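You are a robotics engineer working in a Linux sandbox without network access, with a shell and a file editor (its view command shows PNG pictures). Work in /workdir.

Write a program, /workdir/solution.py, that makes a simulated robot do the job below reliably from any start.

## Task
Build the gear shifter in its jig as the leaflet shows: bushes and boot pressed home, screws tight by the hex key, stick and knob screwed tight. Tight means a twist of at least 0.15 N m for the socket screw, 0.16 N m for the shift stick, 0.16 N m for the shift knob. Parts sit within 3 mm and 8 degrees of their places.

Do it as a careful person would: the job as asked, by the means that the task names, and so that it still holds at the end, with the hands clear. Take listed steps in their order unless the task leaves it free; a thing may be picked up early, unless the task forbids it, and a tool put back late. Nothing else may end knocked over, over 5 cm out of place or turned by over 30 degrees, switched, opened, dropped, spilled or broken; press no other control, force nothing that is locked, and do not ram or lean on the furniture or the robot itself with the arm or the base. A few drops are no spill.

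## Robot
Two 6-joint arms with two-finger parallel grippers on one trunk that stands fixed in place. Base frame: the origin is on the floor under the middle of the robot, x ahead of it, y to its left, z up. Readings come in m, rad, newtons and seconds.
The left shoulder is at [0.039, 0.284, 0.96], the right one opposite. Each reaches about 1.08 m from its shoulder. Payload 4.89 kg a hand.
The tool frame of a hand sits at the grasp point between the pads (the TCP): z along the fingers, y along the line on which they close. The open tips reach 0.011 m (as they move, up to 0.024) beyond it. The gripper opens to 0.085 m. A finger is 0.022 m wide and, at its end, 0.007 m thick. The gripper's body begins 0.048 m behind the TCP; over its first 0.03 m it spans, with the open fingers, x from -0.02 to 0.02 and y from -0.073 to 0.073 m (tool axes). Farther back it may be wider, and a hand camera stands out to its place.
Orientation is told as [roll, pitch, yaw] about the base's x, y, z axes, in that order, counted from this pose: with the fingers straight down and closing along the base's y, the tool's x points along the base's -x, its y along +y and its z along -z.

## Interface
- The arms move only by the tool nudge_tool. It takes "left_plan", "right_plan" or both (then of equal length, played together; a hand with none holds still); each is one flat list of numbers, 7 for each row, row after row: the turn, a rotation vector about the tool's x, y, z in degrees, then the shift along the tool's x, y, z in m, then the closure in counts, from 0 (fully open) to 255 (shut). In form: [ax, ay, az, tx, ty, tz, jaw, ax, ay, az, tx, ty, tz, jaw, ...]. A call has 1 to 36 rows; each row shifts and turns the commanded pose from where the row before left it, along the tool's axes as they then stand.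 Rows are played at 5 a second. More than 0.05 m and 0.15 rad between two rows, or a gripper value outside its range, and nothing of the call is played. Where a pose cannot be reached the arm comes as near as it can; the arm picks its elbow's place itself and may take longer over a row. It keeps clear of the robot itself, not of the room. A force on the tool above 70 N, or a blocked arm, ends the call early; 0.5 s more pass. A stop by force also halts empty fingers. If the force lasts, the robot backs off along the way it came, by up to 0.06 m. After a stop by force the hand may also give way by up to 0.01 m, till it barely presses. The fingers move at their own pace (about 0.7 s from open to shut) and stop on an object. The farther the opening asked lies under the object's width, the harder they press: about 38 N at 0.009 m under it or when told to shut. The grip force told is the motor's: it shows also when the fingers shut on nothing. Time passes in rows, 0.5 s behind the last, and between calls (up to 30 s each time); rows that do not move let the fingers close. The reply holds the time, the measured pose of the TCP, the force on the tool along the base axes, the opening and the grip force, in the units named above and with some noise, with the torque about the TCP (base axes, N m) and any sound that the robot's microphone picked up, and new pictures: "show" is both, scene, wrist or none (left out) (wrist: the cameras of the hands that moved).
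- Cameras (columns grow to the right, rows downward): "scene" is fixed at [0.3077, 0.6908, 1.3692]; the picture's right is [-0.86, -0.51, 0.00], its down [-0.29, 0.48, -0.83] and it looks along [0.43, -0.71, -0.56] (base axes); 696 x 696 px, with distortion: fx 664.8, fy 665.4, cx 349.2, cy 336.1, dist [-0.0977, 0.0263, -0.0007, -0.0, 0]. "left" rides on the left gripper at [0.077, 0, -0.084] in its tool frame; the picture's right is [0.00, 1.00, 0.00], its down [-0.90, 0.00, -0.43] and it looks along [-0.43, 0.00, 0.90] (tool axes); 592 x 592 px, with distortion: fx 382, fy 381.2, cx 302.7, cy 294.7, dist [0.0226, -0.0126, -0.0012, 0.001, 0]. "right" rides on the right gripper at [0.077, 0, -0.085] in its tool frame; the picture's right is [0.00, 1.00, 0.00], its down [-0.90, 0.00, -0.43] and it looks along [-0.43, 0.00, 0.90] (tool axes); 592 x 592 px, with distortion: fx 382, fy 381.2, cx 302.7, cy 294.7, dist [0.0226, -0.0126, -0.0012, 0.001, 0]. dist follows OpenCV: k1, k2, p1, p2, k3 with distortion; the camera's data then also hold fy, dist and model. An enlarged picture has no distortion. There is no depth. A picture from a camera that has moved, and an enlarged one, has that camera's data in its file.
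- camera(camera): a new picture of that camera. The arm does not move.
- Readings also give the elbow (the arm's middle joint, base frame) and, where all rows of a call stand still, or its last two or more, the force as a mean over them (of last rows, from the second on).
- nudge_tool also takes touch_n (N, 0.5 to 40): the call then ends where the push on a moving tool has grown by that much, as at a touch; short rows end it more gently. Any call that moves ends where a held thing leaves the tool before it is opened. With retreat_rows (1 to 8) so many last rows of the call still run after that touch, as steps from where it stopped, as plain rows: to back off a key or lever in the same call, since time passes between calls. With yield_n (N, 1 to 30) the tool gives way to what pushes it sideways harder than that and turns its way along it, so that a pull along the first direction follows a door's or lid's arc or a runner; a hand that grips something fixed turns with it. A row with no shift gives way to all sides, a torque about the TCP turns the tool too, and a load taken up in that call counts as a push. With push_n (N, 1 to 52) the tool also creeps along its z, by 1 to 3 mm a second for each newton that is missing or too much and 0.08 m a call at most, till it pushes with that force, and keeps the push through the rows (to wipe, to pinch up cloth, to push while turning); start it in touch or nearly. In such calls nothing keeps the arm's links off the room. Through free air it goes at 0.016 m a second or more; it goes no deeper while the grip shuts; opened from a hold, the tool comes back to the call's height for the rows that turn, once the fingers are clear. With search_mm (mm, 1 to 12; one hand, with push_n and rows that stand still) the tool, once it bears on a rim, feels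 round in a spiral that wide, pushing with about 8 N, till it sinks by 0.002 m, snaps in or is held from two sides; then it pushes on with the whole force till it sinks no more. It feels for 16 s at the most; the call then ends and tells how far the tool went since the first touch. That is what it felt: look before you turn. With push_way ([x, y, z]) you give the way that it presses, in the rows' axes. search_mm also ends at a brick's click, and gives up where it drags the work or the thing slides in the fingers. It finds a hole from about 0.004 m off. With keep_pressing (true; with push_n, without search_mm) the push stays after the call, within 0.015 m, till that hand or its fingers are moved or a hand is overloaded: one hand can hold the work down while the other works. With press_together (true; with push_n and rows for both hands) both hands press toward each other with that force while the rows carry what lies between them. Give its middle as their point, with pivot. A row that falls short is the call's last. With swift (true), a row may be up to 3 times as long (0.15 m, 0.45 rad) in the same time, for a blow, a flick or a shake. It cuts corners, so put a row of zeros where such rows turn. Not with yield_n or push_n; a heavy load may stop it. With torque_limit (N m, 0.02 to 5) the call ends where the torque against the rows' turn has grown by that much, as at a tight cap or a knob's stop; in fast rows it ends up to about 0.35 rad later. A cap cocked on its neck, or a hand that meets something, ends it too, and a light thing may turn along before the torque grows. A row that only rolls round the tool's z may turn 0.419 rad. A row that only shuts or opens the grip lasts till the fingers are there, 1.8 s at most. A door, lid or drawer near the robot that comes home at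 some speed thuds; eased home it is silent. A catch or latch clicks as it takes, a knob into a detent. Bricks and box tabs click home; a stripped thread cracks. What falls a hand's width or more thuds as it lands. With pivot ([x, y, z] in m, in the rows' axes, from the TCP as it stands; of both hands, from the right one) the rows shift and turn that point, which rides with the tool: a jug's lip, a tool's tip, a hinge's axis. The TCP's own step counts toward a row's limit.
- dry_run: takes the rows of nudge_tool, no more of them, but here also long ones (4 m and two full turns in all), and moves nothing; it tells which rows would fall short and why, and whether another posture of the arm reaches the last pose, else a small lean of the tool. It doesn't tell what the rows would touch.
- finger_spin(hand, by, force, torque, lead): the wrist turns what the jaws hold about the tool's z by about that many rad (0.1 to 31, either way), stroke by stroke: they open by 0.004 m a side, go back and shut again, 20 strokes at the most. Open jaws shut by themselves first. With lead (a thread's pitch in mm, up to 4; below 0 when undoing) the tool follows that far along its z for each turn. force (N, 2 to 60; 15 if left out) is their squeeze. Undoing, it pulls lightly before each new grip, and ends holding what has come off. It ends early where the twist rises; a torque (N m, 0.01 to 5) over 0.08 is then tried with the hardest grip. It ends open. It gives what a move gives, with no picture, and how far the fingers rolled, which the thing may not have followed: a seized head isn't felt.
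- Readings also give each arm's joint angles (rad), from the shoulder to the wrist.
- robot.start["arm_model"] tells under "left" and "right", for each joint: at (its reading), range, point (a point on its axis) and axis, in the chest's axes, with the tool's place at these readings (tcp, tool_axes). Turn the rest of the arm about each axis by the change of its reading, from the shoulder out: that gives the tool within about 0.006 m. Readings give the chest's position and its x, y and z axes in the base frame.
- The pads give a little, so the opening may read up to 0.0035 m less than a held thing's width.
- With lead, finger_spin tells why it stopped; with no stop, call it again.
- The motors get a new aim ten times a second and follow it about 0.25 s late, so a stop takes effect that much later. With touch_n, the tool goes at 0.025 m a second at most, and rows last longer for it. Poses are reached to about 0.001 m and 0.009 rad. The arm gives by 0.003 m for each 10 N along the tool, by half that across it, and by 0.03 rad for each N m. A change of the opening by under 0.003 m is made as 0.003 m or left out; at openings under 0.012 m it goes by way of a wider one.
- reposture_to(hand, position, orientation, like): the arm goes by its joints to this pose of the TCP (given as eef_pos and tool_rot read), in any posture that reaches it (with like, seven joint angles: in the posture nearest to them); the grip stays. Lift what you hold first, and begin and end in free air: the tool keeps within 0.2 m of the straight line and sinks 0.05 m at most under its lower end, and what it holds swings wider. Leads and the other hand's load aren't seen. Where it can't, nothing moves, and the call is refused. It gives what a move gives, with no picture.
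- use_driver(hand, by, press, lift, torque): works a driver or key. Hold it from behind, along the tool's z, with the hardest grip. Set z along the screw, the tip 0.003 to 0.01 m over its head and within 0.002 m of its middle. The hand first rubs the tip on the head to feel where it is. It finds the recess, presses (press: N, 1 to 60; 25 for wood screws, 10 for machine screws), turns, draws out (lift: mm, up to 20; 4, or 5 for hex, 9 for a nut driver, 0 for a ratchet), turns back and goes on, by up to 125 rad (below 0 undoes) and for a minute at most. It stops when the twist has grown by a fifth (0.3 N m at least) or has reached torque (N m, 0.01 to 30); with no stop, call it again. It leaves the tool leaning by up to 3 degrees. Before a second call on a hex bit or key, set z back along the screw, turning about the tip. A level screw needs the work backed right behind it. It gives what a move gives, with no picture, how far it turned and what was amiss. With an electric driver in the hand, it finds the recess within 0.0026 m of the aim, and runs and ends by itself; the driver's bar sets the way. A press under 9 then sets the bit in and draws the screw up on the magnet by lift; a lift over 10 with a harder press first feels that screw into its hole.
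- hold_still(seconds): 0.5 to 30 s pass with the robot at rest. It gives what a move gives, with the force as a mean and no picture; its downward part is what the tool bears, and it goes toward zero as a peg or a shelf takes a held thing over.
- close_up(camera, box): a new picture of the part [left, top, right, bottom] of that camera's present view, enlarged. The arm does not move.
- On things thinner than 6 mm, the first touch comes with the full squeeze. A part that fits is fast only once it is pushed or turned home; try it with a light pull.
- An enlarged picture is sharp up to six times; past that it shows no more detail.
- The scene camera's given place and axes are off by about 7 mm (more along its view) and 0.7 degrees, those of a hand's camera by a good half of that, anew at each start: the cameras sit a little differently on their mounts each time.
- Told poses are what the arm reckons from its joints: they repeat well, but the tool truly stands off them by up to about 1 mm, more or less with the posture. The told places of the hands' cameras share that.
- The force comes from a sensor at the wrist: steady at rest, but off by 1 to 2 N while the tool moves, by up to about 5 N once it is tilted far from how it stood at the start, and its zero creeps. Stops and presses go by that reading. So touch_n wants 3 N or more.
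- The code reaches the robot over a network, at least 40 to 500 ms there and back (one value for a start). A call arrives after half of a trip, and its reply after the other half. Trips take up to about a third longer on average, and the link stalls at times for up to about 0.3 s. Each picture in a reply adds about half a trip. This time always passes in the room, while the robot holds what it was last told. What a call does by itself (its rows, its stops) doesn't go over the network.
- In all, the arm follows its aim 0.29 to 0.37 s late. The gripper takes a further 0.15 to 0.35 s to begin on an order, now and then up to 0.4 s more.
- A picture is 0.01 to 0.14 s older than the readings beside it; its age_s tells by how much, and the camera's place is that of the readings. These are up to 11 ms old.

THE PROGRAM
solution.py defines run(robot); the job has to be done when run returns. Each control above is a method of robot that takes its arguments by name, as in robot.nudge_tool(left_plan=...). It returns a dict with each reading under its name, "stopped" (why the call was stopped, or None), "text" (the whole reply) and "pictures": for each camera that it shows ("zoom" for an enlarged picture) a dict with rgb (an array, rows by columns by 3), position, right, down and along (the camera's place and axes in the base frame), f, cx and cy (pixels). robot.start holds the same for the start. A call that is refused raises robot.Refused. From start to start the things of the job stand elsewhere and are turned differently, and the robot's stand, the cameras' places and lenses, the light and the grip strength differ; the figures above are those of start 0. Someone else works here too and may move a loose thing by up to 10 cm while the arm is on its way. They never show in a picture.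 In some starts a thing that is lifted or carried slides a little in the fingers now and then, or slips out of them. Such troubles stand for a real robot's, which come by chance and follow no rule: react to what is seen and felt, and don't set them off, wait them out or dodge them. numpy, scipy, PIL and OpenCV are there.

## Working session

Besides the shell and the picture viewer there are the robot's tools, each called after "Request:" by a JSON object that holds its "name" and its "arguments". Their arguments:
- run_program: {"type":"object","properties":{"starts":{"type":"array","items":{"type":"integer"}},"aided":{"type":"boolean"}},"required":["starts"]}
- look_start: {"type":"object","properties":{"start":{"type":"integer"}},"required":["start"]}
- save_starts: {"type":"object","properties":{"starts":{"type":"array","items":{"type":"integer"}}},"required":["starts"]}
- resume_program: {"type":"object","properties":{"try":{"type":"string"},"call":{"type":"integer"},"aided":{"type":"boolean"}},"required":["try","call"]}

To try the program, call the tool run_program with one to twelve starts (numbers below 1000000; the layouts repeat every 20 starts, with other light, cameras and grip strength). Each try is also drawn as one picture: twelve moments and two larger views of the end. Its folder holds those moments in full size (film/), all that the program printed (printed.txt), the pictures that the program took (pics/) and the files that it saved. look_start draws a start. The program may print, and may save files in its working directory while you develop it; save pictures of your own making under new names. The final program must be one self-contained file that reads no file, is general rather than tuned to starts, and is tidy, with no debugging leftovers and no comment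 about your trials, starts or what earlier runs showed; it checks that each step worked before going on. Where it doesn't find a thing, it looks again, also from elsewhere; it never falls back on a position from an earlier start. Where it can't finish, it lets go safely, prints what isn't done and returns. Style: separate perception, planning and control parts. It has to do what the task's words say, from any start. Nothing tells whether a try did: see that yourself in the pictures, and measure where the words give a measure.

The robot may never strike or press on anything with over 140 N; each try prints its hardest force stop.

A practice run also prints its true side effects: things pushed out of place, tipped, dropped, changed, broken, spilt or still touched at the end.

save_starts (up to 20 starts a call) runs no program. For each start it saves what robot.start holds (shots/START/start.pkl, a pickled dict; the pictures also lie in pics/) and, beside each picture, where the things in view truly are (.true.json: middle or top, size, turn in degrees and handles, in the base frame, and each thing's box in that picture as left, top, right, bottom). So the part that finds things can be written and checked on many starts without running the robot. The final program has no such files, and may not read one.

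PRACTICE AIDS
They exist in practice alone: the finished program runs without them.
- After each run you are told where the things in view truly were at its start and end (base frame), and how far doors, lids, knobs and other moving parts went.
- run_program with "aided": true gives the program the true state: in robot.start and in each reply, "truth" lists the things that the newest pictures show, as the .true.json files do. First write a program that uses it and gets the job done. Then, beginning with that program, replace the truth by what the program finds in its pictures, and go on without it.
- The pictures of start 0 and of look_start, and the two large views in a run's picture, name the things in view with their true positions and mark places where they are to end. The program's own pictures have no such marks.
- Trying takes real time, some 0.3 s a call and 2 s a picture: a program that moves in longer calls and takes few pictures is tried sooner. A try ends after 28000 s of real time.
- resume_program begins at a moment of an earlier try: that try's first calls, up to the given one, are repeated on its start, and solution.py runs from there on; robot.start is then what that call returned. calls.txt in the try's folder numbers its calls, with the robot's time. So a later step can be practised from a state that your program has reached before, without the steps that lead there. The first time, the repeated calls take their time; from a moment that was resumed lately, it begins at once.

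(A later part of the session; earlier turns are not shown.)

```bash
cd /workdir && cat src/40_planning.py
```

```text
# ======================================================================================
# Planning
# ======================================================================================

SHOULDERS = {"left": np.array([0.06, 0.42, 0.96]), "right": np.array([0.06, -0.42, 0.96])}
LONGEST_STRETCH = 0.803
WRIST_TURN_LIMIT = 2.92
WRIST_RADIUS = 0.065
MARGINS = np.array([1.0, 2.5, 4.5, 7.0, 10.0]) * MM
TIGHTNESS_COSTS = np.array([np.inf, 4.0, 1.6, 0.6, 0.2, 0.0])
LOOK_RISE = 60 * MM
RELAY_RISE = 15 * MM
KEY_HOVER = 19 * MM
KEY_STROKES = (180, 120, 60)
KEY_SKEWS = (0, -12, 12, -23, 23)
HAND_STROKES = (180, 150, 120, 90, 60)


class Posture(NamedTuple):
    """How an arm stands for tool poses."""
    stretch: np.ndarray      # from the shoulder to the forearm's end
    wrist_turn: np.ndarray   # the last joint's angle
    heading: np.ndarray      # the direction of the arm, seen from above
    wrist: np.ndarray        # points on the axis of the joint at the forearm's end


def posture(side, poses):
    along = poses[..., :3, 2]
    wrist = poses[..., :3, 3] - 0.242 * along - SHOULDERS[side]
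    swing = np.arcsin(np.minimum(0.134 / np.hypot(wrist[..., 0], wrist[..., 1]), 1))
    heading = np.arctan2(wrist[..., 1], wrist[..., 0]) + (swing if side == "left" else -swing)
    across = np.stack([-np.sin(heading), np.cos(heading), 0 * heading], -1)
    outward = unit(np.cross(along, across))
    span = wrist - 0.1 * outward
    sideways = (span * across).sum(-1, keepdims=True) * across
    joint = np.stack([SHOULDERS[side] + span - share * sideways for share in (-0.2, 0.2, 0.6, 1.1)], -2)
    wrist_turn = np.arctan2((outward * poses[..., :3, 1]).sum(-1), -(outward * poses[..., :3, 0]).sum(-1))
    return Posture(np.linalg.norm(span - sideways, axis=-1), wrist_turn, heading, joint)


def posture_cost(side, poses, rise=0.0):
    """How awkward tool poses are, also when raised by so much; infinite where the arm can't take them."""
    raised = poses.copy()
    raised[..., 2, 3] += rise
    stretch, wrist_turn, _, _ = posture(side, poses)
    stretch = np.maximum(stretch, posture(side, raised).stretch)
    lean = np.arccos(np.clip(-poses[..., 2, 2], -1, 1))
    cost = (np.maximum(stretch - 0.76, 0) / 0.04) ** 2 + 0.12 * wrist_turn ** 2 + (lean / (35 * DEG)) ** 2
    possible = (stretch < LONGEST_STRETCH) & (np.abs(wrist_turn) < WRIST_TURN_LIMIT) & (lean < 68 * DEG)
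    return np.where(possible, cost, np.inf)


class Relief:
    """The heights of the things on the bench round a place, as a grid."""

    def __init__(self, things, centre, half=0.3, cell=1.25 * MM):
        self.things = things
        self.corner, self.cell = np.asarray(centre)[:2] - half, cell
        self.heights = np.full((int(2 * half / cell),) * 2, BENCH_HEIGHT, np.float32)
        self.grown = {}
        for thing in things:
            for solid in thing.shape.solids:
                self.add(thing.pose, solid)

    def add(self, pose, solid):
        cells = (apply(pose, solid.corners)[:, :2] - self.corner) / self.cell
        low = np.clip(np.floor(cells.min(0)), 0, len(self.heights)).astype(int)
        high = np.clip(np.ceil(cells.max(0)) + 1, 0, len(self.heights)).astype(int)
        x, y = np.meshgrid(*(self.corner[i] + self.cell * np.arange(low[i], high[i]) for i in (0, 1)), indexing="ij")
        top, bottom = np.full(x.shape, np.inf), np.full(x.shape, -np.inf)
        for plane in solid.planes @ inverse(pose) if x.size else ():
            level = -(plane[0] * x + plane[1] * y + plane[3]) / (plane[2] if abs(plane[2]) > 1e-6 else 1e-6)
            if plane[2] > -1e-6:
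                top = np.minimum(top, level)
            else:
                bottom = np.maximum(bottom, level)
        window = self.heights[low[0]:high[0], low[1]:high[1]]
        window[:] = np.maximum(window, np.where(top >= bottom, top, 0))

    def gaps(self, points, margin):
        """How far points are above whatever lies within the margin of them."""
        if margin not in self.grown:
            self.grown[margin] = widened(self.heights, max(1, round(margin / self.cell)))
        cells = np.clip(((points[..., :2] - self.corner) / self.cell + 0.5).astype(int), 0, len(self.heights) - 1)
        return points[..., 2] - self.grown[margin][cells[..., 0], cells[..., 1]]

    def met_by(self, view, pixel, height):
        """Where the ray through a pixel first comes down to this height over the relief."""
        points = np.array([view.on_plane(pixel, BENCH_HEIGHT + height + z) for z in np.arange(0.1, -MM, -2 * MM)])
        return points[(self.gaps(points, self.cell) < height + 1.5 * MM).argmax()]

    def whole(self):
        """A coarse relief of the whole bench."""
        return Relief(self.things, (0.8, 0), 0.75, 8 * MM)

    def clears(self, poses, skin, margin):
        """For each of these poses, whether the skin's points keep the margin."""
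        return (self.gaps(skin @ poses[:, :3, :3].transpose(0, 2, 1) + poses[:, None, :3, 3], margin) > margin).all(1)

    def clears_wrist(self, side, poses):
        return (self.whole.gaps(posture(side, poses).wrist, 0.8 * WRIST_RADIUS) > WRIST_RADIUS).all(1)

    def tightness(self, side, poses, skin):
        """A cost for how little room the hand has in each of these poses; infinite where it would touch."""
        points = skin @ poses[:, :3, :3].transpose(0, 2, 1) + poses[:, None, :3, 3]
        near_tips, kept = skin[:, 2] > -20 * MM, np.zeros(len(poses), int)
        for level, margin in enumerate(MARGINS):
            free = kept == level
            kept[free] += (self.gaps(points[free], margin) > np.where(near_tips, 0.6 * MM, margin)).all(1)
        return np.where(self.clears_wrist(side, poses), TIGHTNESS_COSTS[kept], np.inf)

    def costs(self, side, poses, skin, rise=0.0):
        """How awkward and how tight tool poses are."""
        costs = posture_cost(side, poses, rise)
        possible = np.isfinite(costs)
        costs[possible] += self.tightness(side, poses[possible], skin)
        return costs


class Grip(NamedTuple):
    """Where a thing is held, in mm along its axis."""
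    width: float
    band: tuple          # the stretch of its side that the pads may hold
    lowest: tuple        # choices for how far down the fingertips come, the best first
    round: bool = True   # else the fingers have to close along the thing's y axis
    give: float = 4.5    # how far under the width the opening may read

    def skin(self, gap):
        """The room that the gripper needs from open to shut."""
        shut = gripper_skin(round(self.width) - 2)
        return np.vstack([gripper_skin(min(round(self.width + 2 * gap), 85)), shut[shut[:, 2] > 0]])


GRIPS = {
    "pin": [Grip(8, (2, 44), (31.5, 27, 20))], "bush": [Grip(26, (11, 20), (12.5, 9))],
    "cup": [Grip(36, (0, 15), (6.2,))], "lever": [Grip(14, (44, 88), (58, 70, 46))],
    "cap": [Grip(36, (0, 14), (2, 4.5, 7))], "ring": [Grip(34, (0, 5.5), (-2, 1))],
    "collar": [Grip(56, (0, 30), (12, 17, 22), False)],
    "plate": [Grip(56, (0, 7.5), (1.2,), False), Grip(30, (8, 13), (8.8,))],
    "screw": [Grip(13, (45, 52.5), (42, 44.5))], "boot": [Grip(42, (0, 9), (1.5,), give=10.7)],
    "stick": [Grip(18, (29, 72), (40, 52))], "knob": [Grip(48, (16, 28), (8,))],
    "key": [Grip(18, (125, 139), (116,), False), Grip(6.3, (40, 115), (55, 70))],
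}


@functools.lru_cache(maxsize=None)
def grasps(shape, grip, any_way=False):
    """Ways to hold a thing across its y axis, as (cost, the tool's pose in the thing's axes)."""
    found, tip = [], fingertip(grip.width * MM) / MM
    palm = grip.skin(2)[grip.skin(2)[:, 2] < (tip - 42) * MM]
    pad = np.array([(x, 0, tip - back) for x in np.arange(-11, 11.5) for back in np.arange(38)])
    for pitch in np.arange(-132, 133, 6) if any_way else np.arange(-60, 61, 6):
        axes = tool_pose((0, 0, 0), (0, pitch * DEG, 0))[:3, :3]
        spots = pad @ axes.T
        for rank, lowest in enumerate(grip.lowest):
            z = lowest - spots[:, 2].min()
            held = spots[(spots[:, 2] + z > grip.band[0]) & (spots[:, 2] + z < grip.band[1])]
            if len(held) < 15:
                continue
            tipward = np.sign(axes[0, 2])
            offsets = {held[:, 0].mean()}
            if any_way and abs(pitch) > 20:
                offsets |= {tipward * ((spots[:, 0] * tipward).max() - beyond) for beyond in (3, 5.5, 9)}
            for x in offsets:
                touching = np.count_nonzero(np.abs(held[:, 0] - x) < 3) / 6
                grasp = make_pose(np.array([-x, 0, z]) * MM, axes)
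                if touching > 2 and not shape.holds(apply(grasp, palm), 2 * MM):
                    found.append((0.25 * rank + 4 / touching, grasp))
    return found


def likenesses(grip, pose):
    """The poses in which a thing offers this grip as it does in this pose, turned about its own axis."""
    angles = np.arange(0, 2 * np.pi, 10 * DEG) + np.arctan2(pose[2, 1], pose[2, 0]) * (tilt_of(pose) > 10 * DEG)
    return np.array([pose @ upright((0, 0, 0), angle) for angle in (angles if grip.round else (0, np.pi))])


class Transfer(NamedTuple):
    """A way to move a thing: the hand, the grip, the tool's pose at the pick, and the fingers' gap in mm."""
    cost: float
    side: str
    grip: Grip
    pick: np.ndarray
    gap: float


def lift_for(thing):
    """How far a thing has to rise straight up to come free."""
    return 20 * MM if thing.carrier is None else 36 * MM


def plan_transfer(thing, goals, rise, others, sides=tuple(SHOULDERS)):
    """The best way to bring a thing to one of the goal poses in one grasp, or None.

    rise is how far above the goal it has to come in.
    """
    at_start, at_goal, best = Relief(others, thing.middle), Relief(others, goals[0][:3, 3]), None
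    for (rank, grip), side, gap in itertools.product(enumerate(GRIPS[thing.kind]), sides, (6, 3.5)):
        starts, skin = likenesses(grip, thing.pose), grip.skin(gap)
        keyed = grip.round and (thing.shape.period or tilt_of(goals[0]) > 25 * DEG)
        for cost, grasp in grasps(thing.shape, grip, tilt_of(thing.pose) > 25 * DEG):
            cost += 2 * rank + 0.8 * (gap < 6)
            picks = starts @ grasp
            places = goals[None] @ (inverse(thing.pose) @ picks)[:, None] if keyed else (goals @ grasp)[None]
            pick_costs = posture_cost(side, picks, lift_for(thing)) + np.where(np.abs(picks[:, 2, 1]) < 0.25, 0, np.inf)
            place_costs = posture_cost(side, places, rise)
            if cost + (pick_costs + place_costs.min(1)).min() >= (best.cost if best else np.inf):
                continue
            for costs, poses, relief in ((pick_costs, picks, at_start), (place_costs, places, at_goal)):
                possible = np.isfinite(costs)
                costs[possible] += relief.tightness(side, poses[possible], skin)
            totals = cost + pick_costs + place_costs.min(1)
            if totals.min() < (best.cost if best else np.inf):
                best = Transfer(totals.min(), side, grip, picks[totals.argmin()], gap)
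    return best


def turned_goals(kind, goal):
    """The poses that are as good as this goal for a thing of this kind."""
    angles = (0, np.pi) if SHAPES[kind].period else np.arange(0, 360, 10) * DEG
    return np.array([goal @ upright((0, 0, 0), angle) for angle in angles])


def free_spots(others):
    """The roomiest place on the bench before each arm."""
    relief = Relief(others, (0.8, 0), 0.6, 5 * MM)
    room = cv2.distanceTransform((relief.heights <= BENCH_HEIGHT + MM).astype(np.uint8), cv2.DIST_L2, 3) * relief.cell
    x, y = (relief.corner[:, None, None] + relief.cell * np.indices(room.shape))
    worth = np.minimum(room, 0.12) - 0.15 * np.hypot(x - 0.72, np.abs(y) - 0.25) - ((x < 0.68) | (np.abs(y) > 0.5))
    cells = [np.where(y * side > 0, worth, -np.inf).argmax() for side in (-1, 1)]
    return [np.array([x.flat[cell], y.flat[cell], BENCH_HEIGHT]) for cell in cells]


def plan_relay(thing, others):
    """Poses on a free spot in which a thing can be set down, upright or nearer to it; or None."""
    rests = [np.eye(4)]
    if tilt_of(thing.pose) > 120 * DEG:
        rests.append(thing.shape.resting(turn([0, 90 * DEG, 0])))
    for rest in rests:
        choices = [np.array([upright(spot, yaw) @ rest for yaw in np.arange(0, 360, 10) * DEG]) for spot in free_spots(others)]
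        plans = [(plan_transfer(thing, goals, RELAY_RISE, others), goals) for goals in choices]
        if any(plan for plan, _ in plans):
            return min(plans, key=lambda entry: entry[0].cost if entry[0] else np.inf)[1]
    return None


def between(side, start, end, shares):
    """Poses on the way between two, turned so that the last joint stays within its range."""
    angles = []
    for pose in (start, end):
        roll, pitch, yaw = tool_angles(pose)
        _, wrist_turn, heading, _ = posture(side, pose)
        guess = heading - wrist_turn
        angles.append(np.array([roll, pitch, guess + wrap(yaw - guess)]))
    return [tool_pose(start[:3, 3] + share * (end[:3, 3] - start[:3, 3]), angles[0] + share * (angles[1] - angles[0]))
            for share in shares]


def leg(side, start, end, step, turn_step):
    """The rows' poses for a move that starts and ends gently."""
    half = between(side, start, end, (0.5,))[0]
    angle = sum(np.linalg.norm(turn_vector(pose[:3, :3].T @ half[:3, :3])) for pose in (start, end))
    count = max(np.linalg.norm(end[:3, 3] - start[:3, 3]) / step, angle / turn_step)
    if count < 0.02:
        return []
    paces = np.ones(int(np.ceil(count)) + 1)
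    paces[[0, -1]] = 0.5
    return between(side, start, end, np.cumsum(paces) / paces.sum())


def within_reach(side, pose):
    """The pose, drawn in towards the shoulder as far as the arm needs it."""
    for _ in range(4):
        stretch, _, heading, _ = posture(side, pose)
        excess = max(stretch - LONGEST_STRETCH - 4 * MM, 0)
        pose = shifted(pose, -excess * np.array([np.cos(heading), np.sin(heading), 0]))
    return pose


def plan_route(side, start, end, skin, others, step=0.04):
    """Poses that lead straight up, across above everything, and straight down to the end."""
    relief = Relief(others, (0.8, 0), 0.75, 4 * MM)
    for margin in (16 * MM, 8 * MM, 4 * MM):
        for extra in np.arange(0, 0.3, 0.015):
            height = max(start[2, 3], end[2, 3]) + extra
            up, over = (shifted(pose, (height - pose[2, 3]) * UP) for pose in (start, end))
            legs = (start, up), (up, over), (over, end)
            probes = np.array([within_reach(side, pose) for ends in legs for pose in leg(side, *ends, 0.012, 0.06)] + [end])
            astray = probes[[min(np.abs(pose - shifted(base, (pose[2, 3] - base[2, 3]) * UP))[:3].max()
                                 for base in (start, end)) > 1.5 * MM for pose in probes]]
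            if relief.clears(astray, skin, margin).all() and relief.clears_wrist(side, astray).all():
                return [within_reach(side, pose) for ends in legs for pose in leg(side, *ends, step, 0.13)]
    raise Trouble("there is no free way for the arm")


def sidestep(pose, skin, others):
    """The nearest pose at this height from which the way straight up is free."""
    poses = np.array([pose] + [shifted(pose, way) for radius in (4, 8, 12, 16, 20) for way in ring_points(radius * MM, 0, 16)])
    relief = Relief(others, pose[:3, 3])
    for margin in (4 * MM, 2.5 * MM, 1 * MM):
        free = relief.clears(poses, skin, margin)
        if free.any():
            return poses[free.argmax()]
    return pose


def viewpoints(side, point, distance, others, count, slant=0.0):
    """Tool poses, as unlike each other as may be, from which the hand's camera sees a point.

    slant is the least angle between the line of sight and the vertical.
    """
    sight = np.array([-np.sin(16 * DEG), 0, np.cos(16 * DEG)])
    heading = posture(side, tool_pose(point, (0, 0, 0))).heading
    poses = np.array([tool_pose((0, 0, 0), (0, pitch * DEG, heading + yaw * DEG))
                      for pitch in range(-36, 37, 12) for yaw in range(-150, 151, 25)])
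    poses[:, :3, 3] = point - poses[:, :3, :3] @ (CAMERA_MOUNT[:3, 3] + distance * sight)
    relief, costs = Relief(others, point, 0.5, 4 * MM), posture_cost(side, poses)
    free = relief.clears(poses, gripper_skin(85), 16 * MM) & relief.clears_wrist(side, poses)
    free &= np.isfinite(costs) & (-poses[:, 2, :3] @ sight <= np.cos(slant))
    poses, costs = poses[free], costs[free]
    chosen = [costs.argmin()] if len(poses) else []
    while 0 < len(chosen) < min(count, len(poses)):
        sights = poses[:, :3, :3] @ CAMERA_MOUNT[:3, 2]
        unlike = np.min([np.linalg.norm(sights - sights[i], axis=1)
                         + 0.3 * np.linalg.norm(poses[:, :3, 1] - poses[i, :3, 1], axis=1) for i in chosen], axis=0)
        chosen.append((unlike - 0.05 * costs).argmax())
    return sorted(poses[chosen], key=lambda pose: posture(side, pose).wrist_turn)


class Stroke(NamedTuple):
    """A clockwise turn about a vertical axis: the tool's pose at its start, and its angle."""
    cost: float
    start: np.ndarray
    angle: float


def plan_stroke(side, tool, point, skin, relief, angles):
    """The best stroke for a tool that stands to the vertical through the point as it does in this pose.

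    Far from the shoulder the tool has to lean, and only part of the full circle is within reach.
    """
    poses = np.array([turned_about(tool, point, -UP * angle) for angle in np.arange(0, 360, 10) * DEG])
    costs, best = relief.costs(side, poses, skin, KEY_HOVER), Stroke(np.inf, tool, 0.0)
    for angle in angles:
        worst = np.max([np.roll(costs, -i) for i in range(angle // 10 + 1)], axis=0) + 400 / angle
        if worst.min() < best.cost:
            best = Stroke(worst.min(), poses[worst.argmin()], angle * DEG)
    return best


def plan_key_grasp(key, screws, others, sides=tuple(SHOULDERS)):
    """The way to hold the key that suits the holder and all the screws best, or None.

    The camera has to be on the side from which it sees the key's tip past the handle. The fingers
    may come askew, as they turn the key in its hole when they shut.
    """
    best, grip = None, GRIPS["key"][0]
    at_key, at_screws = Relief(others, key.middle), Relief(others, screws[0].middle)
    heads = [screw.top for screw in screws]
    skews = np.tile(KEY_SKEWS, 2)
    starts = np.array([key.pose @ upright((0, 0, 0), (skew + half) * DEG) for half in (0, 180) for skew in KEY_SKEWS])
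    for side, (cost, grasp) in itertools.product(sides, grasps(key.shape, grip)):
        costs = at_key.costs(side, starts @ grasp, grip.skin(12), lift_for(key)) + np.abs(skews) / 8
        if grasp[2, 0] < -np.sin(10 * DEG) and np.isfinite(costs.min()):
            strokes = [plan_stroke(side, upright(head) @ grasp, head, grip.skin(0), at_screws, KEY_STROKES) for head in heads]
            cost += costs.min() + np.mean([stroke.cost for stroke in strokes])
            if cost < (best.cost if best else np.inf):
                best = Transfer(cost, side, grip, starts[costs.argmin()] @ grasp, 12)
    return best


def plan_twirl(thing, grip, others, sides=tuple(SHOULDERS)):
    """The hand and the stroke for screwing on a thing that stands on its thread, or None."""
    relief = Relief(others, thing.middle)
    plans = [(plan_stroke(side, thing.pose @ grasp, thing.middle, grip.skin(5), relief, HAND_STROKES), cost, side)
             for side in sides for cost, grasp in grasps(thing.shape, grip) if grasp[2, 0] < 0.01]
    stroke, _, side = min(plans, key=lambda plan: plan[0].cost + plan[1])
    return (side, stroke) if np.isfinite(stroke.cost) else None


def room_to_turn(side, tool, point, skin, others, widest=90 * DEG):
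    """How far a tool can go on clockwise about the vertical through a point."""
    angles = np.arange(0, widest + DEG, 10 * DEG)
    costs = Relief(others, point).costs(side, np.array([turned_about(tool, point, -UP * a) for a in angles[1:]]), skin)
    return angles[np.isinf(np.append(costs, np.inf)).argmax()]


def plan_press(side, point, opening, others):
    """The best tool pose that has the lowest edges of the fingertips on a point, or None."""
    poses = np.array([tool_pose((0, 0, 0), (0, pitch * DEG, yaw * DEG))
                      for pitch in range(-42, 43, 6) for yaw in range(0, 360, 15)])
    edges = np.outer(np.sign(-poses[:, 2, 0].round(6)), (PAD_HALF_WIDTH, 0, 0)) + fingertip(opening) * UP
    poses[:, :3, 3] = point - np.einsum("nij,nj->ni", poses[:, :3, :3], edges)
    costs = Relief(others, point).costs(side, poses, gripper_skin(round(opening / MM)), 30 * MM)
    return poses[costs.argmin()] if np.isfinite(costs.min()) else None


def centred(grip, hold):
    """A thing's pose in the tool frame once the pads have drawn it to their middle and squared it."""
    axis = unit(hold[:3, 2] * (1, 0, 1))
    side = unit(np.cross(axis, hold[:3, 0])) if grip.round else np.array([0, np.sign(hold[1, 1]), 0])
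    middle = np.mean(grip.band) * MM * UP
    axes = np.column_stack([np.cross(side, axis), side, axis])
    return make_pose(apply(hold, middle) * (1, 0, 1) - axes @ middle, axes)
```

```bash
cd /workdir && cat src/50_control.py
```

```text
# ======================================================================================
# Control
# ======================================================================================

JAW_OPENINGS = np.array([0, 8.3, 18.4, 35.2, 52.5, 68.5, 85.1]) * MM
JAW_COUNTS = (255, 230, 200, 150, 100, 50, 0)
SQUEEZE = 12 * MM
GIVE_PER_NEWTON = 0.4 * MM
GIVE_PER_TORQUE = 0.03
TURN_STEP = 7.5 * DEG
STRAIN_STEP = 4 * DEG
PARKING = {"left": (0.42, 0.46, 1.08), "right": (0.42, -0.46, 1.08)}


class Lost(Trouble):
    """A thing is not where it was thought to be."""

    def __init__(self, thing, how):
        super().__init__(f"the {thing.kind} {how}")
        self.thing = thing


def capped(vector, length):
    return vector * min(1.0, length / max(np.linalg.norm(vector), 1e-12))


def arc(pose, point, angle):
    """The rows' poses for a clockwise turn about the vertical through a point."""
    count = int(np.ceil(abs(angle) / TURN_STEP - 1e-6))
    return [turned_about(pose, point, -UP * part) for part in np.linspace(0, angle, count + 1)[1:]]


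class Arm:
    """One arm with its gripper and camera. Poses are in the frame in which its camera's place is told."""

    def __init__(self, robot, side, bench):
        self.robot, self.side, self.bench, self.partner = robot, side, bench, None
        self.shift, self.twist, self.correction = np.zeros(3), np.eye(3), np.eye(4)
        self.lead = np.eye(4)    # from the measured pose to the commanded one
        self.tare = 0.0          # the upward force that is read in free air
        self.snaps = 0           # how many snaps were heard while it worked
        self.asked, self.load, self.grip, self.hold = FULL_OPENING, None, None, None
        self.note(robot.start)
        self.lens = {key: robot.start["pictures"][side][key] for key in ("f", "cx", "cy")}
        self.picture_size = len(robot.start["pictures"][side]["rgb"])
        self.view_of(robot.start["pictures"][side])

    # ---- What it knows

    def note(self, reply):
        self.told = tool_pose(reply[self.side + "_eef_pos"], reply[self.side + "_tool_rot"])
        self.force = np.array(reply[self.side + "_contact_force"], float)
        self.torque = np.array(reply[self.side + "_wrist_torque"], float)
        self.opening, self.stopped = float(reply[self.side + "_opening"]), reply.get("stopped")
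        self.snaps += "heard: snap" in (reply.get("text") or "")
        self.carry_load()

    def note_lead(self, aim, pushed):
        """Rows count from the commanded pose, off which friction and loads keep the tool."""
        if pushed:
            aim = shifted(aim, (self.pose[2, 3] - aim[2, 3] - GIVE_PER_NEWTON * (self.force[2] - self.tare)) * UP)
        lead = np.eye(4) if self.stopped else inverse(self.pose) @ aim
        farthest = 0.7 * MM + GIVE_PER_NEWTON * max(np.linalg.norm(self.force) - 1.5, 0)
        widest = 0.006 + GIVE_PER_TORQUE * np.linalg.norm(self.torque)
        self.lead = make_pose(capped(0.8 * lead[:3, 3], farthest), turn(capped(0.8 * turn_vector(lead[:3, :3]), widest)))

    def carry_load(self):
        if self.load is not None:
            self.load.pose = self.pose @ self.hold

    def check_load(self):
        if self.load is not None and self.opening < (self.grip.width - self.grip.give) * MM:
            thing, self.load = self.load, None
            raise Lost(thing, "slipped out of the fingers")

    @property
    def pose(self):
        return make_pose(self.told[:3, 3] + self.shift, self.twist @ self.told[:3, :3])

    @property
    def aim(self):
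        return self.pose @ self.lead

    def holding(self, pose):
        """The tool's pose that has the held thing at this pose."""
        return pose @ inverse(self.hold)

    def skin(self):
        """Points all over the hand and what it holds."""
        skin = gripper_skin(round(max(self.opening, self.asked) / MM))
        return skin if self.load is None else np.vstack([skin, apply(self.hold, self.load.shape.corners)])

    def twist_about(self, point):
        """The torque with which the hand turns something clockwise about the vertical through a point."""
        return (self.torque + np.cross(self.pose[:3, 3] - point, self.force))[2]

    # ---- Its camera

    def view_of(self, picture):
        view = View(picture, self.correction, self.side, self.opening)
        self.shift, self.twist = view.tool[:3, 3] - self.told[:3, 3], view.tool[:3, :3] @ self.told[:3, :3].T
        self.carry_load()
        return view

    def look(self):
        return self.view_of(self.robot.camera(camera=self.side)["pictures"][self.side])

    def close_up(self, points):
        """An enlarged picture that takes in these points."""
        local = apply(inverse(self.pose @ CAMERA_MOUNT @ self.correction), points)
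        pixels = self.lens["f"] * local[:, :2] / np.maximum(local[:, 2:], 0.01) + (self.lens["cx"], self.lens["cy"])
        low, high = (np.clip(bound, 0, self.picture_size) for bound in (pixels.min(0), pixels.max(0)))
        size = int(np.clip((high - low).max(), 100, self.picture_size))
        left, top = np.clip((low + high - size) / 2, 0, self.picture_size - size).astype(int).tolist()
        reply = self.robot.close_up(camera=self.side, box=[left, top, left + size, top + size])
        return self.view_of(reply["pictures"]["zoom"])

    # ---- Its moves

    def send(self, rows, **options):
        jaw = round(np.interp(self.asked, JAW_OPENINGS, JAW_COUNTS))
        plan = [float(number) for row in rows for number in (*row, jaw)]
        self.note(self.robot.nudge_tool(**{self.side + "_plan": plan}, **options))

    def play(self, poses, rest=0, **options):
        """Moves through the poses, then stands for so many rows. Tells whether nothing stopped it."""
        rows, aim = [], self.aim
        for pose in poses:
            step, aim = inverse(aim) @ pose, pose
            rows.append([*(turn_vector(step[:3, :3]) / DEG), *step[:3, 3]])
        rows += [np.zeros(6)] * max(rest, not rows)
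        if "push_n" in options:
            options.update(push_n=float(np.clip(options["push_n"] + self.tare, 1, 52)), push_way=(-self.pose[2, :3]).tolist())
        for first in range(0, len(rows), 36):
            self.send(rows[first:first + 36], **options)
            if self.stopped:
                break
        self.note_lead(aim, "push_n" in options)
        self.check_load()
        return not self.stopped

    def slide(self, pose, step=0.01, **options):
        """Goes straight to a pose."""
        return self.play(leg(self.side, self.pose, pose, step, 0.1), **options)

    def rise(self, height, step=8 * MM):
        self.persevere(lambda goal: self.slide(goal, step), shifted(self.pose, height * UP))

    def feel_to(self, pose, step=3 * MM, force=8):
        """Goes gently towards a pose. Tells whether it touched something on the way."""
        return not self.slide(pose, step, touch_n=force)

    def push(self, force, rows=8):
        self.play([], rest=rows, push_n=force)

    def steer(self, point):
        """Brings the foot of the held thing right over a point; friction in the joints leaves it beside it."""
        for _ in range(4):
            miss = (point - self.load.pose[:3, 3]) * (1, 1, 0)
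            if np.linalg.norm(miss) < 0.35 * MM:
                break
            self.play([shifted(self.aim, miss)], rest=1)

    def swing(self, point, angle, **options):
        """Turns clockwise about the vertical through a point. Tells whether nothing stopped it."""
        return self.play(arc(self.pose, point, angle), **options)

    def strain(self, point, room, torque):
        """Turns on in small steps until the twist has reached this torque, by room at most. Returns the twist."""
        twists, best = [0.0], 0.0
        while best < torque and len(twists) * STRAIN_STEP <= room:
            self.play(arc(self.aim, point, STRAIN_STEP), rest=3)
            twists.append(self.twist_about(point))
            best = max(best, np.mean(twists[-2:]))
        self.swing(point, -1.5 * DEG, rest=1)
        return best

    def persevere(self, move, goal):
        """Does a free move. It stops where something that lay between the fingers leaves them; then it goes on."""
        for _ in range(3):
            if move(goal):
                return
            if "left the tool" not in self.stopped:
                break
            self.play([], rest=3)
        raise Trouble(f"the {self.side} arm was stopped on its way")

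    def go_over(self, pose, rest=0):
        def move(goal):
            step = 0.04 if self.load is None else 0.03
            return self.play(plan_route(self.side, self.pose, goal, self.skin(), self.bench.obstacles(self.load), step), rest)

        self.persevere(move, pose)
        if rest >= 2:
            self.tare = self.force[2]

    def travel(self, pose, rest=2):
        """Goes to a pose over the things on the bench, with the other arm out of the way."""
        self.partner.park()
        self.go_over(pose, rest)

    def park(self):
        place = tool_pose(PARKING[self.side], (0, 0, 0))
        if np.linalg.norm(self.pose[:3, 3] - place[:3, 3]) > 0.02:
            self.go_over(place)

    # ---- Its fingers

    def move_jaws(self, opening):
        self.asked = float(np.clip(opening, 0, FULL_OPENING))
        self.play([], rest=2)

    def pinch(self, grip):
        """Shuts the fingers. Tells whether they met something of the grip's width."""
        self.move_jaws(grip.width * MM - SQUEEZE)
        return -grip.give < self.opening / MM - grip.width < 2

    def seize(self, thing, grip):
        """Takes hold of a thing. Tells whether the fingers met it as they should."""
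        if not self.pinch(grip):
            return False
        self.load, self.grip, self.hold = thing, grip, centred(grip, inverse(self.pose) @ thing.pose)
        self.carry_load()
        return True

    def release(self, gap=4 * MM):
        self.load = None
        self.move_jaws(self.opening + 2 * gap)
```

```bash
cd /workdir && sed -n 1,330p src/60_job.py
```

```text
# ======================================================================================
# The job
# ======================================================================================


class Step(NamedTuple):
    """Where a thing belongs, in its carrier's axes, and how far above that it begins to enter."""
    kind: str
    seat: np.ndarray
    entry: float
    slide: float = 0.0    # it is let go so far up, and slides the rest of the way down the lever

    @property
    def rise(self):
        return self.entry - self.slide + HOVER

    def goals(self, carrier):
        return turned_goals(self.kind, shifted(carrier.pose @ self.seat, self.slide * UP))


def leaflet_step(kind, z, entry, places=((0, 0),), slide=0):
    """The steps for the parts of a kind, from the places of their feet in the jig's axes, in mm."""
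    return [Step(kind, upright(np.array([x, y, z]) * MM), entry * MM, slide * MM) for x, y in places]


STEPS = (leaflet_step("pin", -10, 10, PIN_PLACES) + leaflet_step("bush", -32.5, 11, BUSH_PLACES)
         + leaflet_step("cup", -5, 5) + leaflet_step("lever", -21.4, 31) + leaflet_step("cap", 10, 70)
         + leaflet_step("ring", 24.5, 55, slide=19) + leaflet_step("collar", 0, 80) + leaflet_step("plate", 31, 49)
         + leaflet_step("screw", 0, 39, SCREW_PLACES)
         + leaflet_step("boot", 39, 41) + leaflet_step("stick", 73.3, 7) + leaflet_step("knob", 147.5, 5))


class Thread(NamedTuple):
    """A thread's pitch, how far it runs, the twist that makes it tight, and the twist that is aimed at."""
    pitch: float
    travel: float
    needed: float
    torque: float

    @property
    def angle(self):
        return 2 * np.pi * self.travel / self.pitch


THREADS = {"screw": Thread(1.25 * MM, 6 * MM, 0.15, 0.3), "stick": Thread(1.5 * MM, 6 * MM, 0.16, 0.24),
           "knob": Thread(1.5 * MM, 9 * MM, 0.16, 0.42)}
SOCKET_DEPTH = 4.5 * MM
WALL_X = 1.08
SURVEY_PLACES = (("left", 0.76, 0.10), ("left", 0.76, 0.36), ("right", 0.76, -0.38), ("right", 0.76, -0.12))
RESTING_SLACK = (3, 3, 0.3, 0.05, 0.05, 4)
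STOCK_SLACK = (1, 1, 0.3, 0.5, 0.5, 3)
LOOSE_SLACK = (6, 6, 6, 6, 6, 6)
SURE_SCORE = 0.45
SEEN_SUPPORT = 0.35
HOVER = 7 * MM
SEAT_TOLERANCE = 1.5 * MM
ATTEMPTS = 5
KEY_TOUCH = 3.5
KEY_PUSH = 4


def box_round(thing, margin):
    corners = apply(thing.pose, thing.shape.corners)
    return box_corners(*zip(corners.min(0) - (margin, margin, 0), corners.max(0) + (margin, margin, 0)))


class Bench:
    """What is known of the things on the bench."""

    def __init__(self):
        self.things, self.jig, self.holder = [], None, None
        self.keep_outs = [Thing("wall", upright((WALL_X, 0, BENCH_HEIGHT)))]

    def others(self, *without):
        return [thing for top in self.things for thing in top.family() if thing not in without]

    def obstacles(self, *without):
        return self.others(*without) + self.keep_outs

    def fixtures(self):
        """What stays on the bench to the end."""
        return [thing for thing in self.things if thing.kind not in GRIPS] + self.keep_outs

    def spare(self, kind):
        """A thing of this kind that is not built in yet; one that lies about comes first."""
        things = [thing for thing in self.others() if thing.kind == kind and thing.carrier is not self.jig]
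        return min(things, key=lambda thing: thing.carrier is not None, default=None)

    def forget(self, thing):
        thing.ride_on(None)
        if thing in self.things:
            self.things.remove(thing)

    def enter(self, thing, carrier=None):
        """Notes that a thing is on this carrier, or by itself."""
        self.forget(thing)
        thing.ride_on(carrier)
        if carrier is None:
            self.things.append(thing)


class Eyes:
    """Moves the hands' cameras to where they see what is asked for."""

    def __init__(self, arms, bench):
        self.arms, self.bench = arms, bench

    def overview(self, shift=(0, 0)):
        """Pictures of the whole bench from above."""
        views = []
        for side, *place in SURVEY_PLACES:
            arm = self.arms[side]
            arm.asked = FULL_OPENING
            arm.travel(within_reach(side, tool_pose((*np.add(place, shift), 1.12), (0, 2 * DEG, 0))), rest=1)
            views.append(arm.look())
        return views

    def survey(self):
        """Finds everything on the bench, and how the cameras sit on their mounts."""
        bench = self.bench
        bench.keep_outs.append(Thing("clutter", upright((0.9, 0, BENCH_HEIGHT))))
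        views = self.overview()
        bench.things += filter(None, [detect_leaflet(views)])
        bench.jig = self.pick_out("jig", views)
        bench.holder = self.pick_out("holder", views)
        for side in ("right", "left"):
            self.calibrate(self.arms[side])
        for view in views:
            view.correction = self.arms[view.hand].correction
        bench.forget(bench.holder)
        bench.holder = self.pick_out("holder", views)
        doubtful = []
        for kind in LOOSE_KINDS:
            finds = detect(views, kind, bench.others())
            if finds and finds[0][0] > SURE_SCORE and kind != "lever":
                bench.enter(finds[0][1])
            else:
                doubtful.append(kind)
        for kind in doubtful:
            self.find(kind, views)
        bench.keep_outs.pop()

    def pick_out(self, kind, views):
        """Finds one of the big things in the overview, or else in a new one from elsewhere."""
        for shift in (None, (-0.05, 0.06), (0.04, -0.06)):
            finds = detect(views if shift is None else self.overview(shift), kind, self.bench.others())
            if finds and finds[0][0] > SEEN_SUPPORT:
                self.bench.enter(finds[0][1])
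                return finds[0][1]
        raise Trouble(f"the {kind} can't be found")

    def calibrate(self, arm):
        """Finds how a hand's camera sits on its mount, from pictures of the jig from several sides."""
        jig, views = self.bench.jig, []
        for pose in viewpoints(arm.side, jig.pose[:3, 3], 0.22, self.bench.obstacles(), 5):
            arm.travel(pose)
            views.append(arm.close_up(apply(jig.pose, box_corners((-85, 85), (-45, 45), (-22, 0)) * MM)))
        arm.correction = calibrated(views, jig, self.bench.others())

    def arm_for(self, point):
        """The arm that has a point nearer, or the one that is out anyway if it makes little difference."""
        def effort(arm):
            return np.linalg.norm(point - SHOULDERS[arm.side]) + 0.15 * np.linalg.norm(point - arm.pose[:3, 3])

        return min(self.arms.values(), key=effort)

    def views_round(self, point, distance, count, box=None, slant=0.0):
        """Pictures of a place from several sides, one after the other; enlarged to a box if one is given."""
        arm = self.arm_for(point)
        arm.asked = FULL_OPENING
        for pose in viewpoints(arm.side, point, distance, self.bench.obstacles(), count, slant):
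            arm.travel(pose)
            yield arm.look() if box is None else arm.close_up(box)

    def find(self, kind, views=None, near=None):
        """Searches a thing that may rest in any way: in these views or near a place, then all over the bench."""
        def pictures():
            yield views or list(self.views_round(near, 0.32, 2))
            for shift in ((0, 0), (-0.06, 0.07), (0.05, -0.07)):
                yield self.overview(shift)

        for views in pictures():
            known = self.bench.others()
            finds = detect(views, kind, known) + detect(views, kind, known, SHAPES[kind].toppled_poses)
            for score, thing in sorted(finds, key=lambda find: -find[0])[:3]:
                if score > 0.2 and self.inspect(thing):
                    return thing
        raise Trouble(f"the {kind} can't be found")

    def inspect(self, thing):
        """Looks at what seems to be a thing from several sides. Notes it and returns True if it is one."""
        bench, views = self.bench, []
        bench.enter(thing)
        standing = tilt_of(thing.pose) < 20 * DEG
        slant = 45 * DEG if standing and thing.kind == "lever" else 0.0
        for view in self.views_round(thing.middle, 0.22, 3, box_round(thing, 25 * MM), slant):
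            views.append(view)
            if len(views) == 1 and home_in(view, thing, 15 * MM, 12 * DEG, bench.others()) < 0.25:
                bench.forget(thing)
                return False
        refine(views, thing, RESTING_SLACK if standing else LOOSE_SLACK, bench.others(), spreads=(24, 16, 10, 6, 4, 2.5, 1.5))
        if thing.kind == "lever":
            fit_tang(views, thing, bench.others())
        if refine(views, thing, (0.3,) * 6, bench.others(), spreads=(1.5, 1)) < SEEN_SUPPORT:
            bench.forget(thing)
        return thing in bench.things

    def sight(self, arm, thing):
        """Takes a close look at a thing from where the hand is. Tells whether it is there."""
        others, known = self.bench.others(), thing.pose
        view = arm.close_up(box_round(thing, 30 * MM if thing.carrier else 15 * MM))
        if thing.carrier:
            home_in(view, thing.carrier, 8 * MM, 1.5 * DEG, others)
            refine([view], thing.carrier, (3, 3, 0.3, 0.05, 0.05, 1), others)
            home_in(view, thing, 2 * MM, 5 * DEG, others)
            return refine([view], thing, STOCK_SLACK, others) > SEEN_SUPPORT
        if thing.kind == "lever":
            search(view, thing, [known], 3 * MM, others)
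            support = refine([view], thing, (2, 2, 0.3, 0.05, 0.05, 0.5), others)
        else:
            home_in(view, thing, 12 * MM, 6 * DEG, others)
            support = refine([view], thing, RESTING_SLACK, others)
        if support < SEEN_SUPPORT:
            thing.pose = known
        return support >= SEEN_SUPPORT

    def refit(self, view, carrier):
        """Corrects the pose of the jig or the holder for the small errors of the arm in its present posture."""
        level = upright((*carrier.pose[:2, 3], BENCH_HEIGHT - carrier.shape.corners[:, 2].min()), yaw_of(carrier.pose))
        refine([view], carrier, (1, 1, 0.4, 0.1, 0.1, 0.3), self.bench.others(), expected=level)

    def sight_load(self, arm, carrier, point):
        """Looks how the held thing sits in the fingers, and where the carrier is that it is to go into."""
        thing, others = arm.load, self.bench.others()
        surroundings = point + box_corners((-30, 30), (-30, 30), (0,)) * MM
        view = arm.close_up(np.vstack([surroundings, box_round(thing, 5 * MM)]))
        fit_in_hand(view, thing, arm.pose, others)
        arm.hold = inverse(arm.pose) @ thing.pose
        if carrier:
            self.refit(view, carrier)

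    def sight_key(self, arm, target):
        """Looks where the tip of the held key is, and where the hole in the top of the target is."""
        key, others = arm.load, self.bench.others()
        view = arm.close_up(np.vstack([target.top + box_corners((-15, 15), (-15, 15), (-12, 0)) * MM, apply(key.pose, 30 * MM * UP)]))
        if fit_key_tip(view, key, others) > SEEN_SUPPORT:
            arm.hold = inverse(arm.pose) @ key.pose
        arm.carry_load()
        search(view, target, [target.pose], 3 * MM, others)
        refine([view], target, (0.5, 0.5, 0.01, 0.01, 0.01, 0.01), others)

    def height_over(self, arm, thing, seat, highest):
        """How far above this seat a thing is seen; None if it isn't seen there at all."""
        pose = thing.pose
        height, score = fit_height(arm.close_up(box_round(thing, 20 * MM)), thing, seat, highest, self.bench.others())
        thing.pose = pose
        return height if score > 0.2 else None


class Builder:
    """Does the steps of the leaflet, checks each, and does over what went wrong."""

    def __init__(self, robot):
        self.bench = Bench()
        self.arms = {side: Arm(robot, side, self.bench) for side in SHOULDERS}
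        self.arms["left"].partner, self.arms["right"].partner = self.arms["right"], self.arms["left"]
        self.eyes = Eyes(self.arms, self.bench)
        self.key_seat = upright(np.array(dict(HOLDER_STOCK)["key"]) * MM)

    def persist(self, action, *arguments):
        """Does an action. Where a thing gets lost on the way, finds it and begins the action again."""
        for _ in range(ATTEMPTS):
            try:
                return action(*arguments)
            except Lost as mishap:
                print(f"{mishap}; looking for it")
                self.bench.forget(mishap.thing)
                self.eyes.find(mishap.thing.kind, near=mishap.thing.middle * (1, 1, 0) + BENCH_HEIGHT * UP)
        raise Trouble("things keep getting lost")

    # ---- Picking up

    def fetch(self, thing, planner):
        """Picks a thing up in the way that planner(obstacles, sides) finds. Returns the arm."""
        plan = planner(self.bench.obstacles(thing), tuple(SHOULDERS))
        arm = self.arms[plan.side]
        arm.asked = FULL_OPENING
        arm.travel(within_reach(plan.side, shifted(plan.pick, LOOK_RISE * UP)))
        known = thing.pose
        if not self.eyes.sight(arm, thing):
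            raise Lost(thing, "is not where it was")
        plan = (planner(self.bench.obstacles(thing), (plan.side,))
                or plan._replace(pick=thing.pose @ inverse(known) @ plan.pick))
        opening = arm.asked = min((plan.grip.width + 2 * plan.gap) * MM, FULL_OPENING)
        above = apply(thing.pose, thing.shape.corners)[:, 2].max() - plan.pick[2, 3] + 30 * MM
        arm.travel(within_reach(plan.side, shifted(plan.pick, above * UP)), rest=0)
        arm.feel_to(plan.pick, 5 * MM)
        if np.linalg.norm(arm.pose[:3, 3] - plan.pick[:3, 3]) > 2.5 * MM or not arm.seize(thing, plan.grip):
            arm.move_jaws(opening)
            arm.rise(above)
            raise Lost(thing, "could not be gripped")
        lift, self.origin = lift_for(thing), thing.local
        self.bench.enter(thing)
        arm.rise(lift)
        aside = sidestep(arm.pose, arm.skin(), self.bench.obstacles(thing))
        if not np.allclose(aside, arm.pose):
            arm.slide(aside)
        return arm

    def make_room(self, thing, planner, extra=()):
        """Moves the thing, or a loose one next to it, until the planner finds a way past all and the extra things."""
        bench = self.bench
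        for _ in range(4):
            if planner(bench.obstacles(thing) + list(extra), tuple(SHOULDERS)):
                return
            neighbours = [other for other in bench.things if other.kind in GRIPS and other is not thing
                          and np.linalg.norm(other.middle - thing.middle) < 0.16]
            for mover in [thing] + sorted(neighbours, key=lambda other: np.linalg.norm(other.middle - thing.middle)):
                goals = plan_relay(mover, bench.obstacles(mover))
                if goals is not None and (mover is thing or plan_relay(thing, bench.obstacles(thing, mover)) is not None):
                    self.relay(mover, goals)
                    break
            else:
                break
        raise Trouble(f"the {thing.kind} lies out of the fingers' reach")

    def relay(self, thing, goals):
        """Sets a thing down on the bench, from where it can be taken in a better way."""
        arm = self.fetch(thing, lambda others, sides: plan_transfer(thing, goals, RELAY_RISE, others, sides))
        goal = self.hover(arm, goals, RELAY_RISE, None)
```

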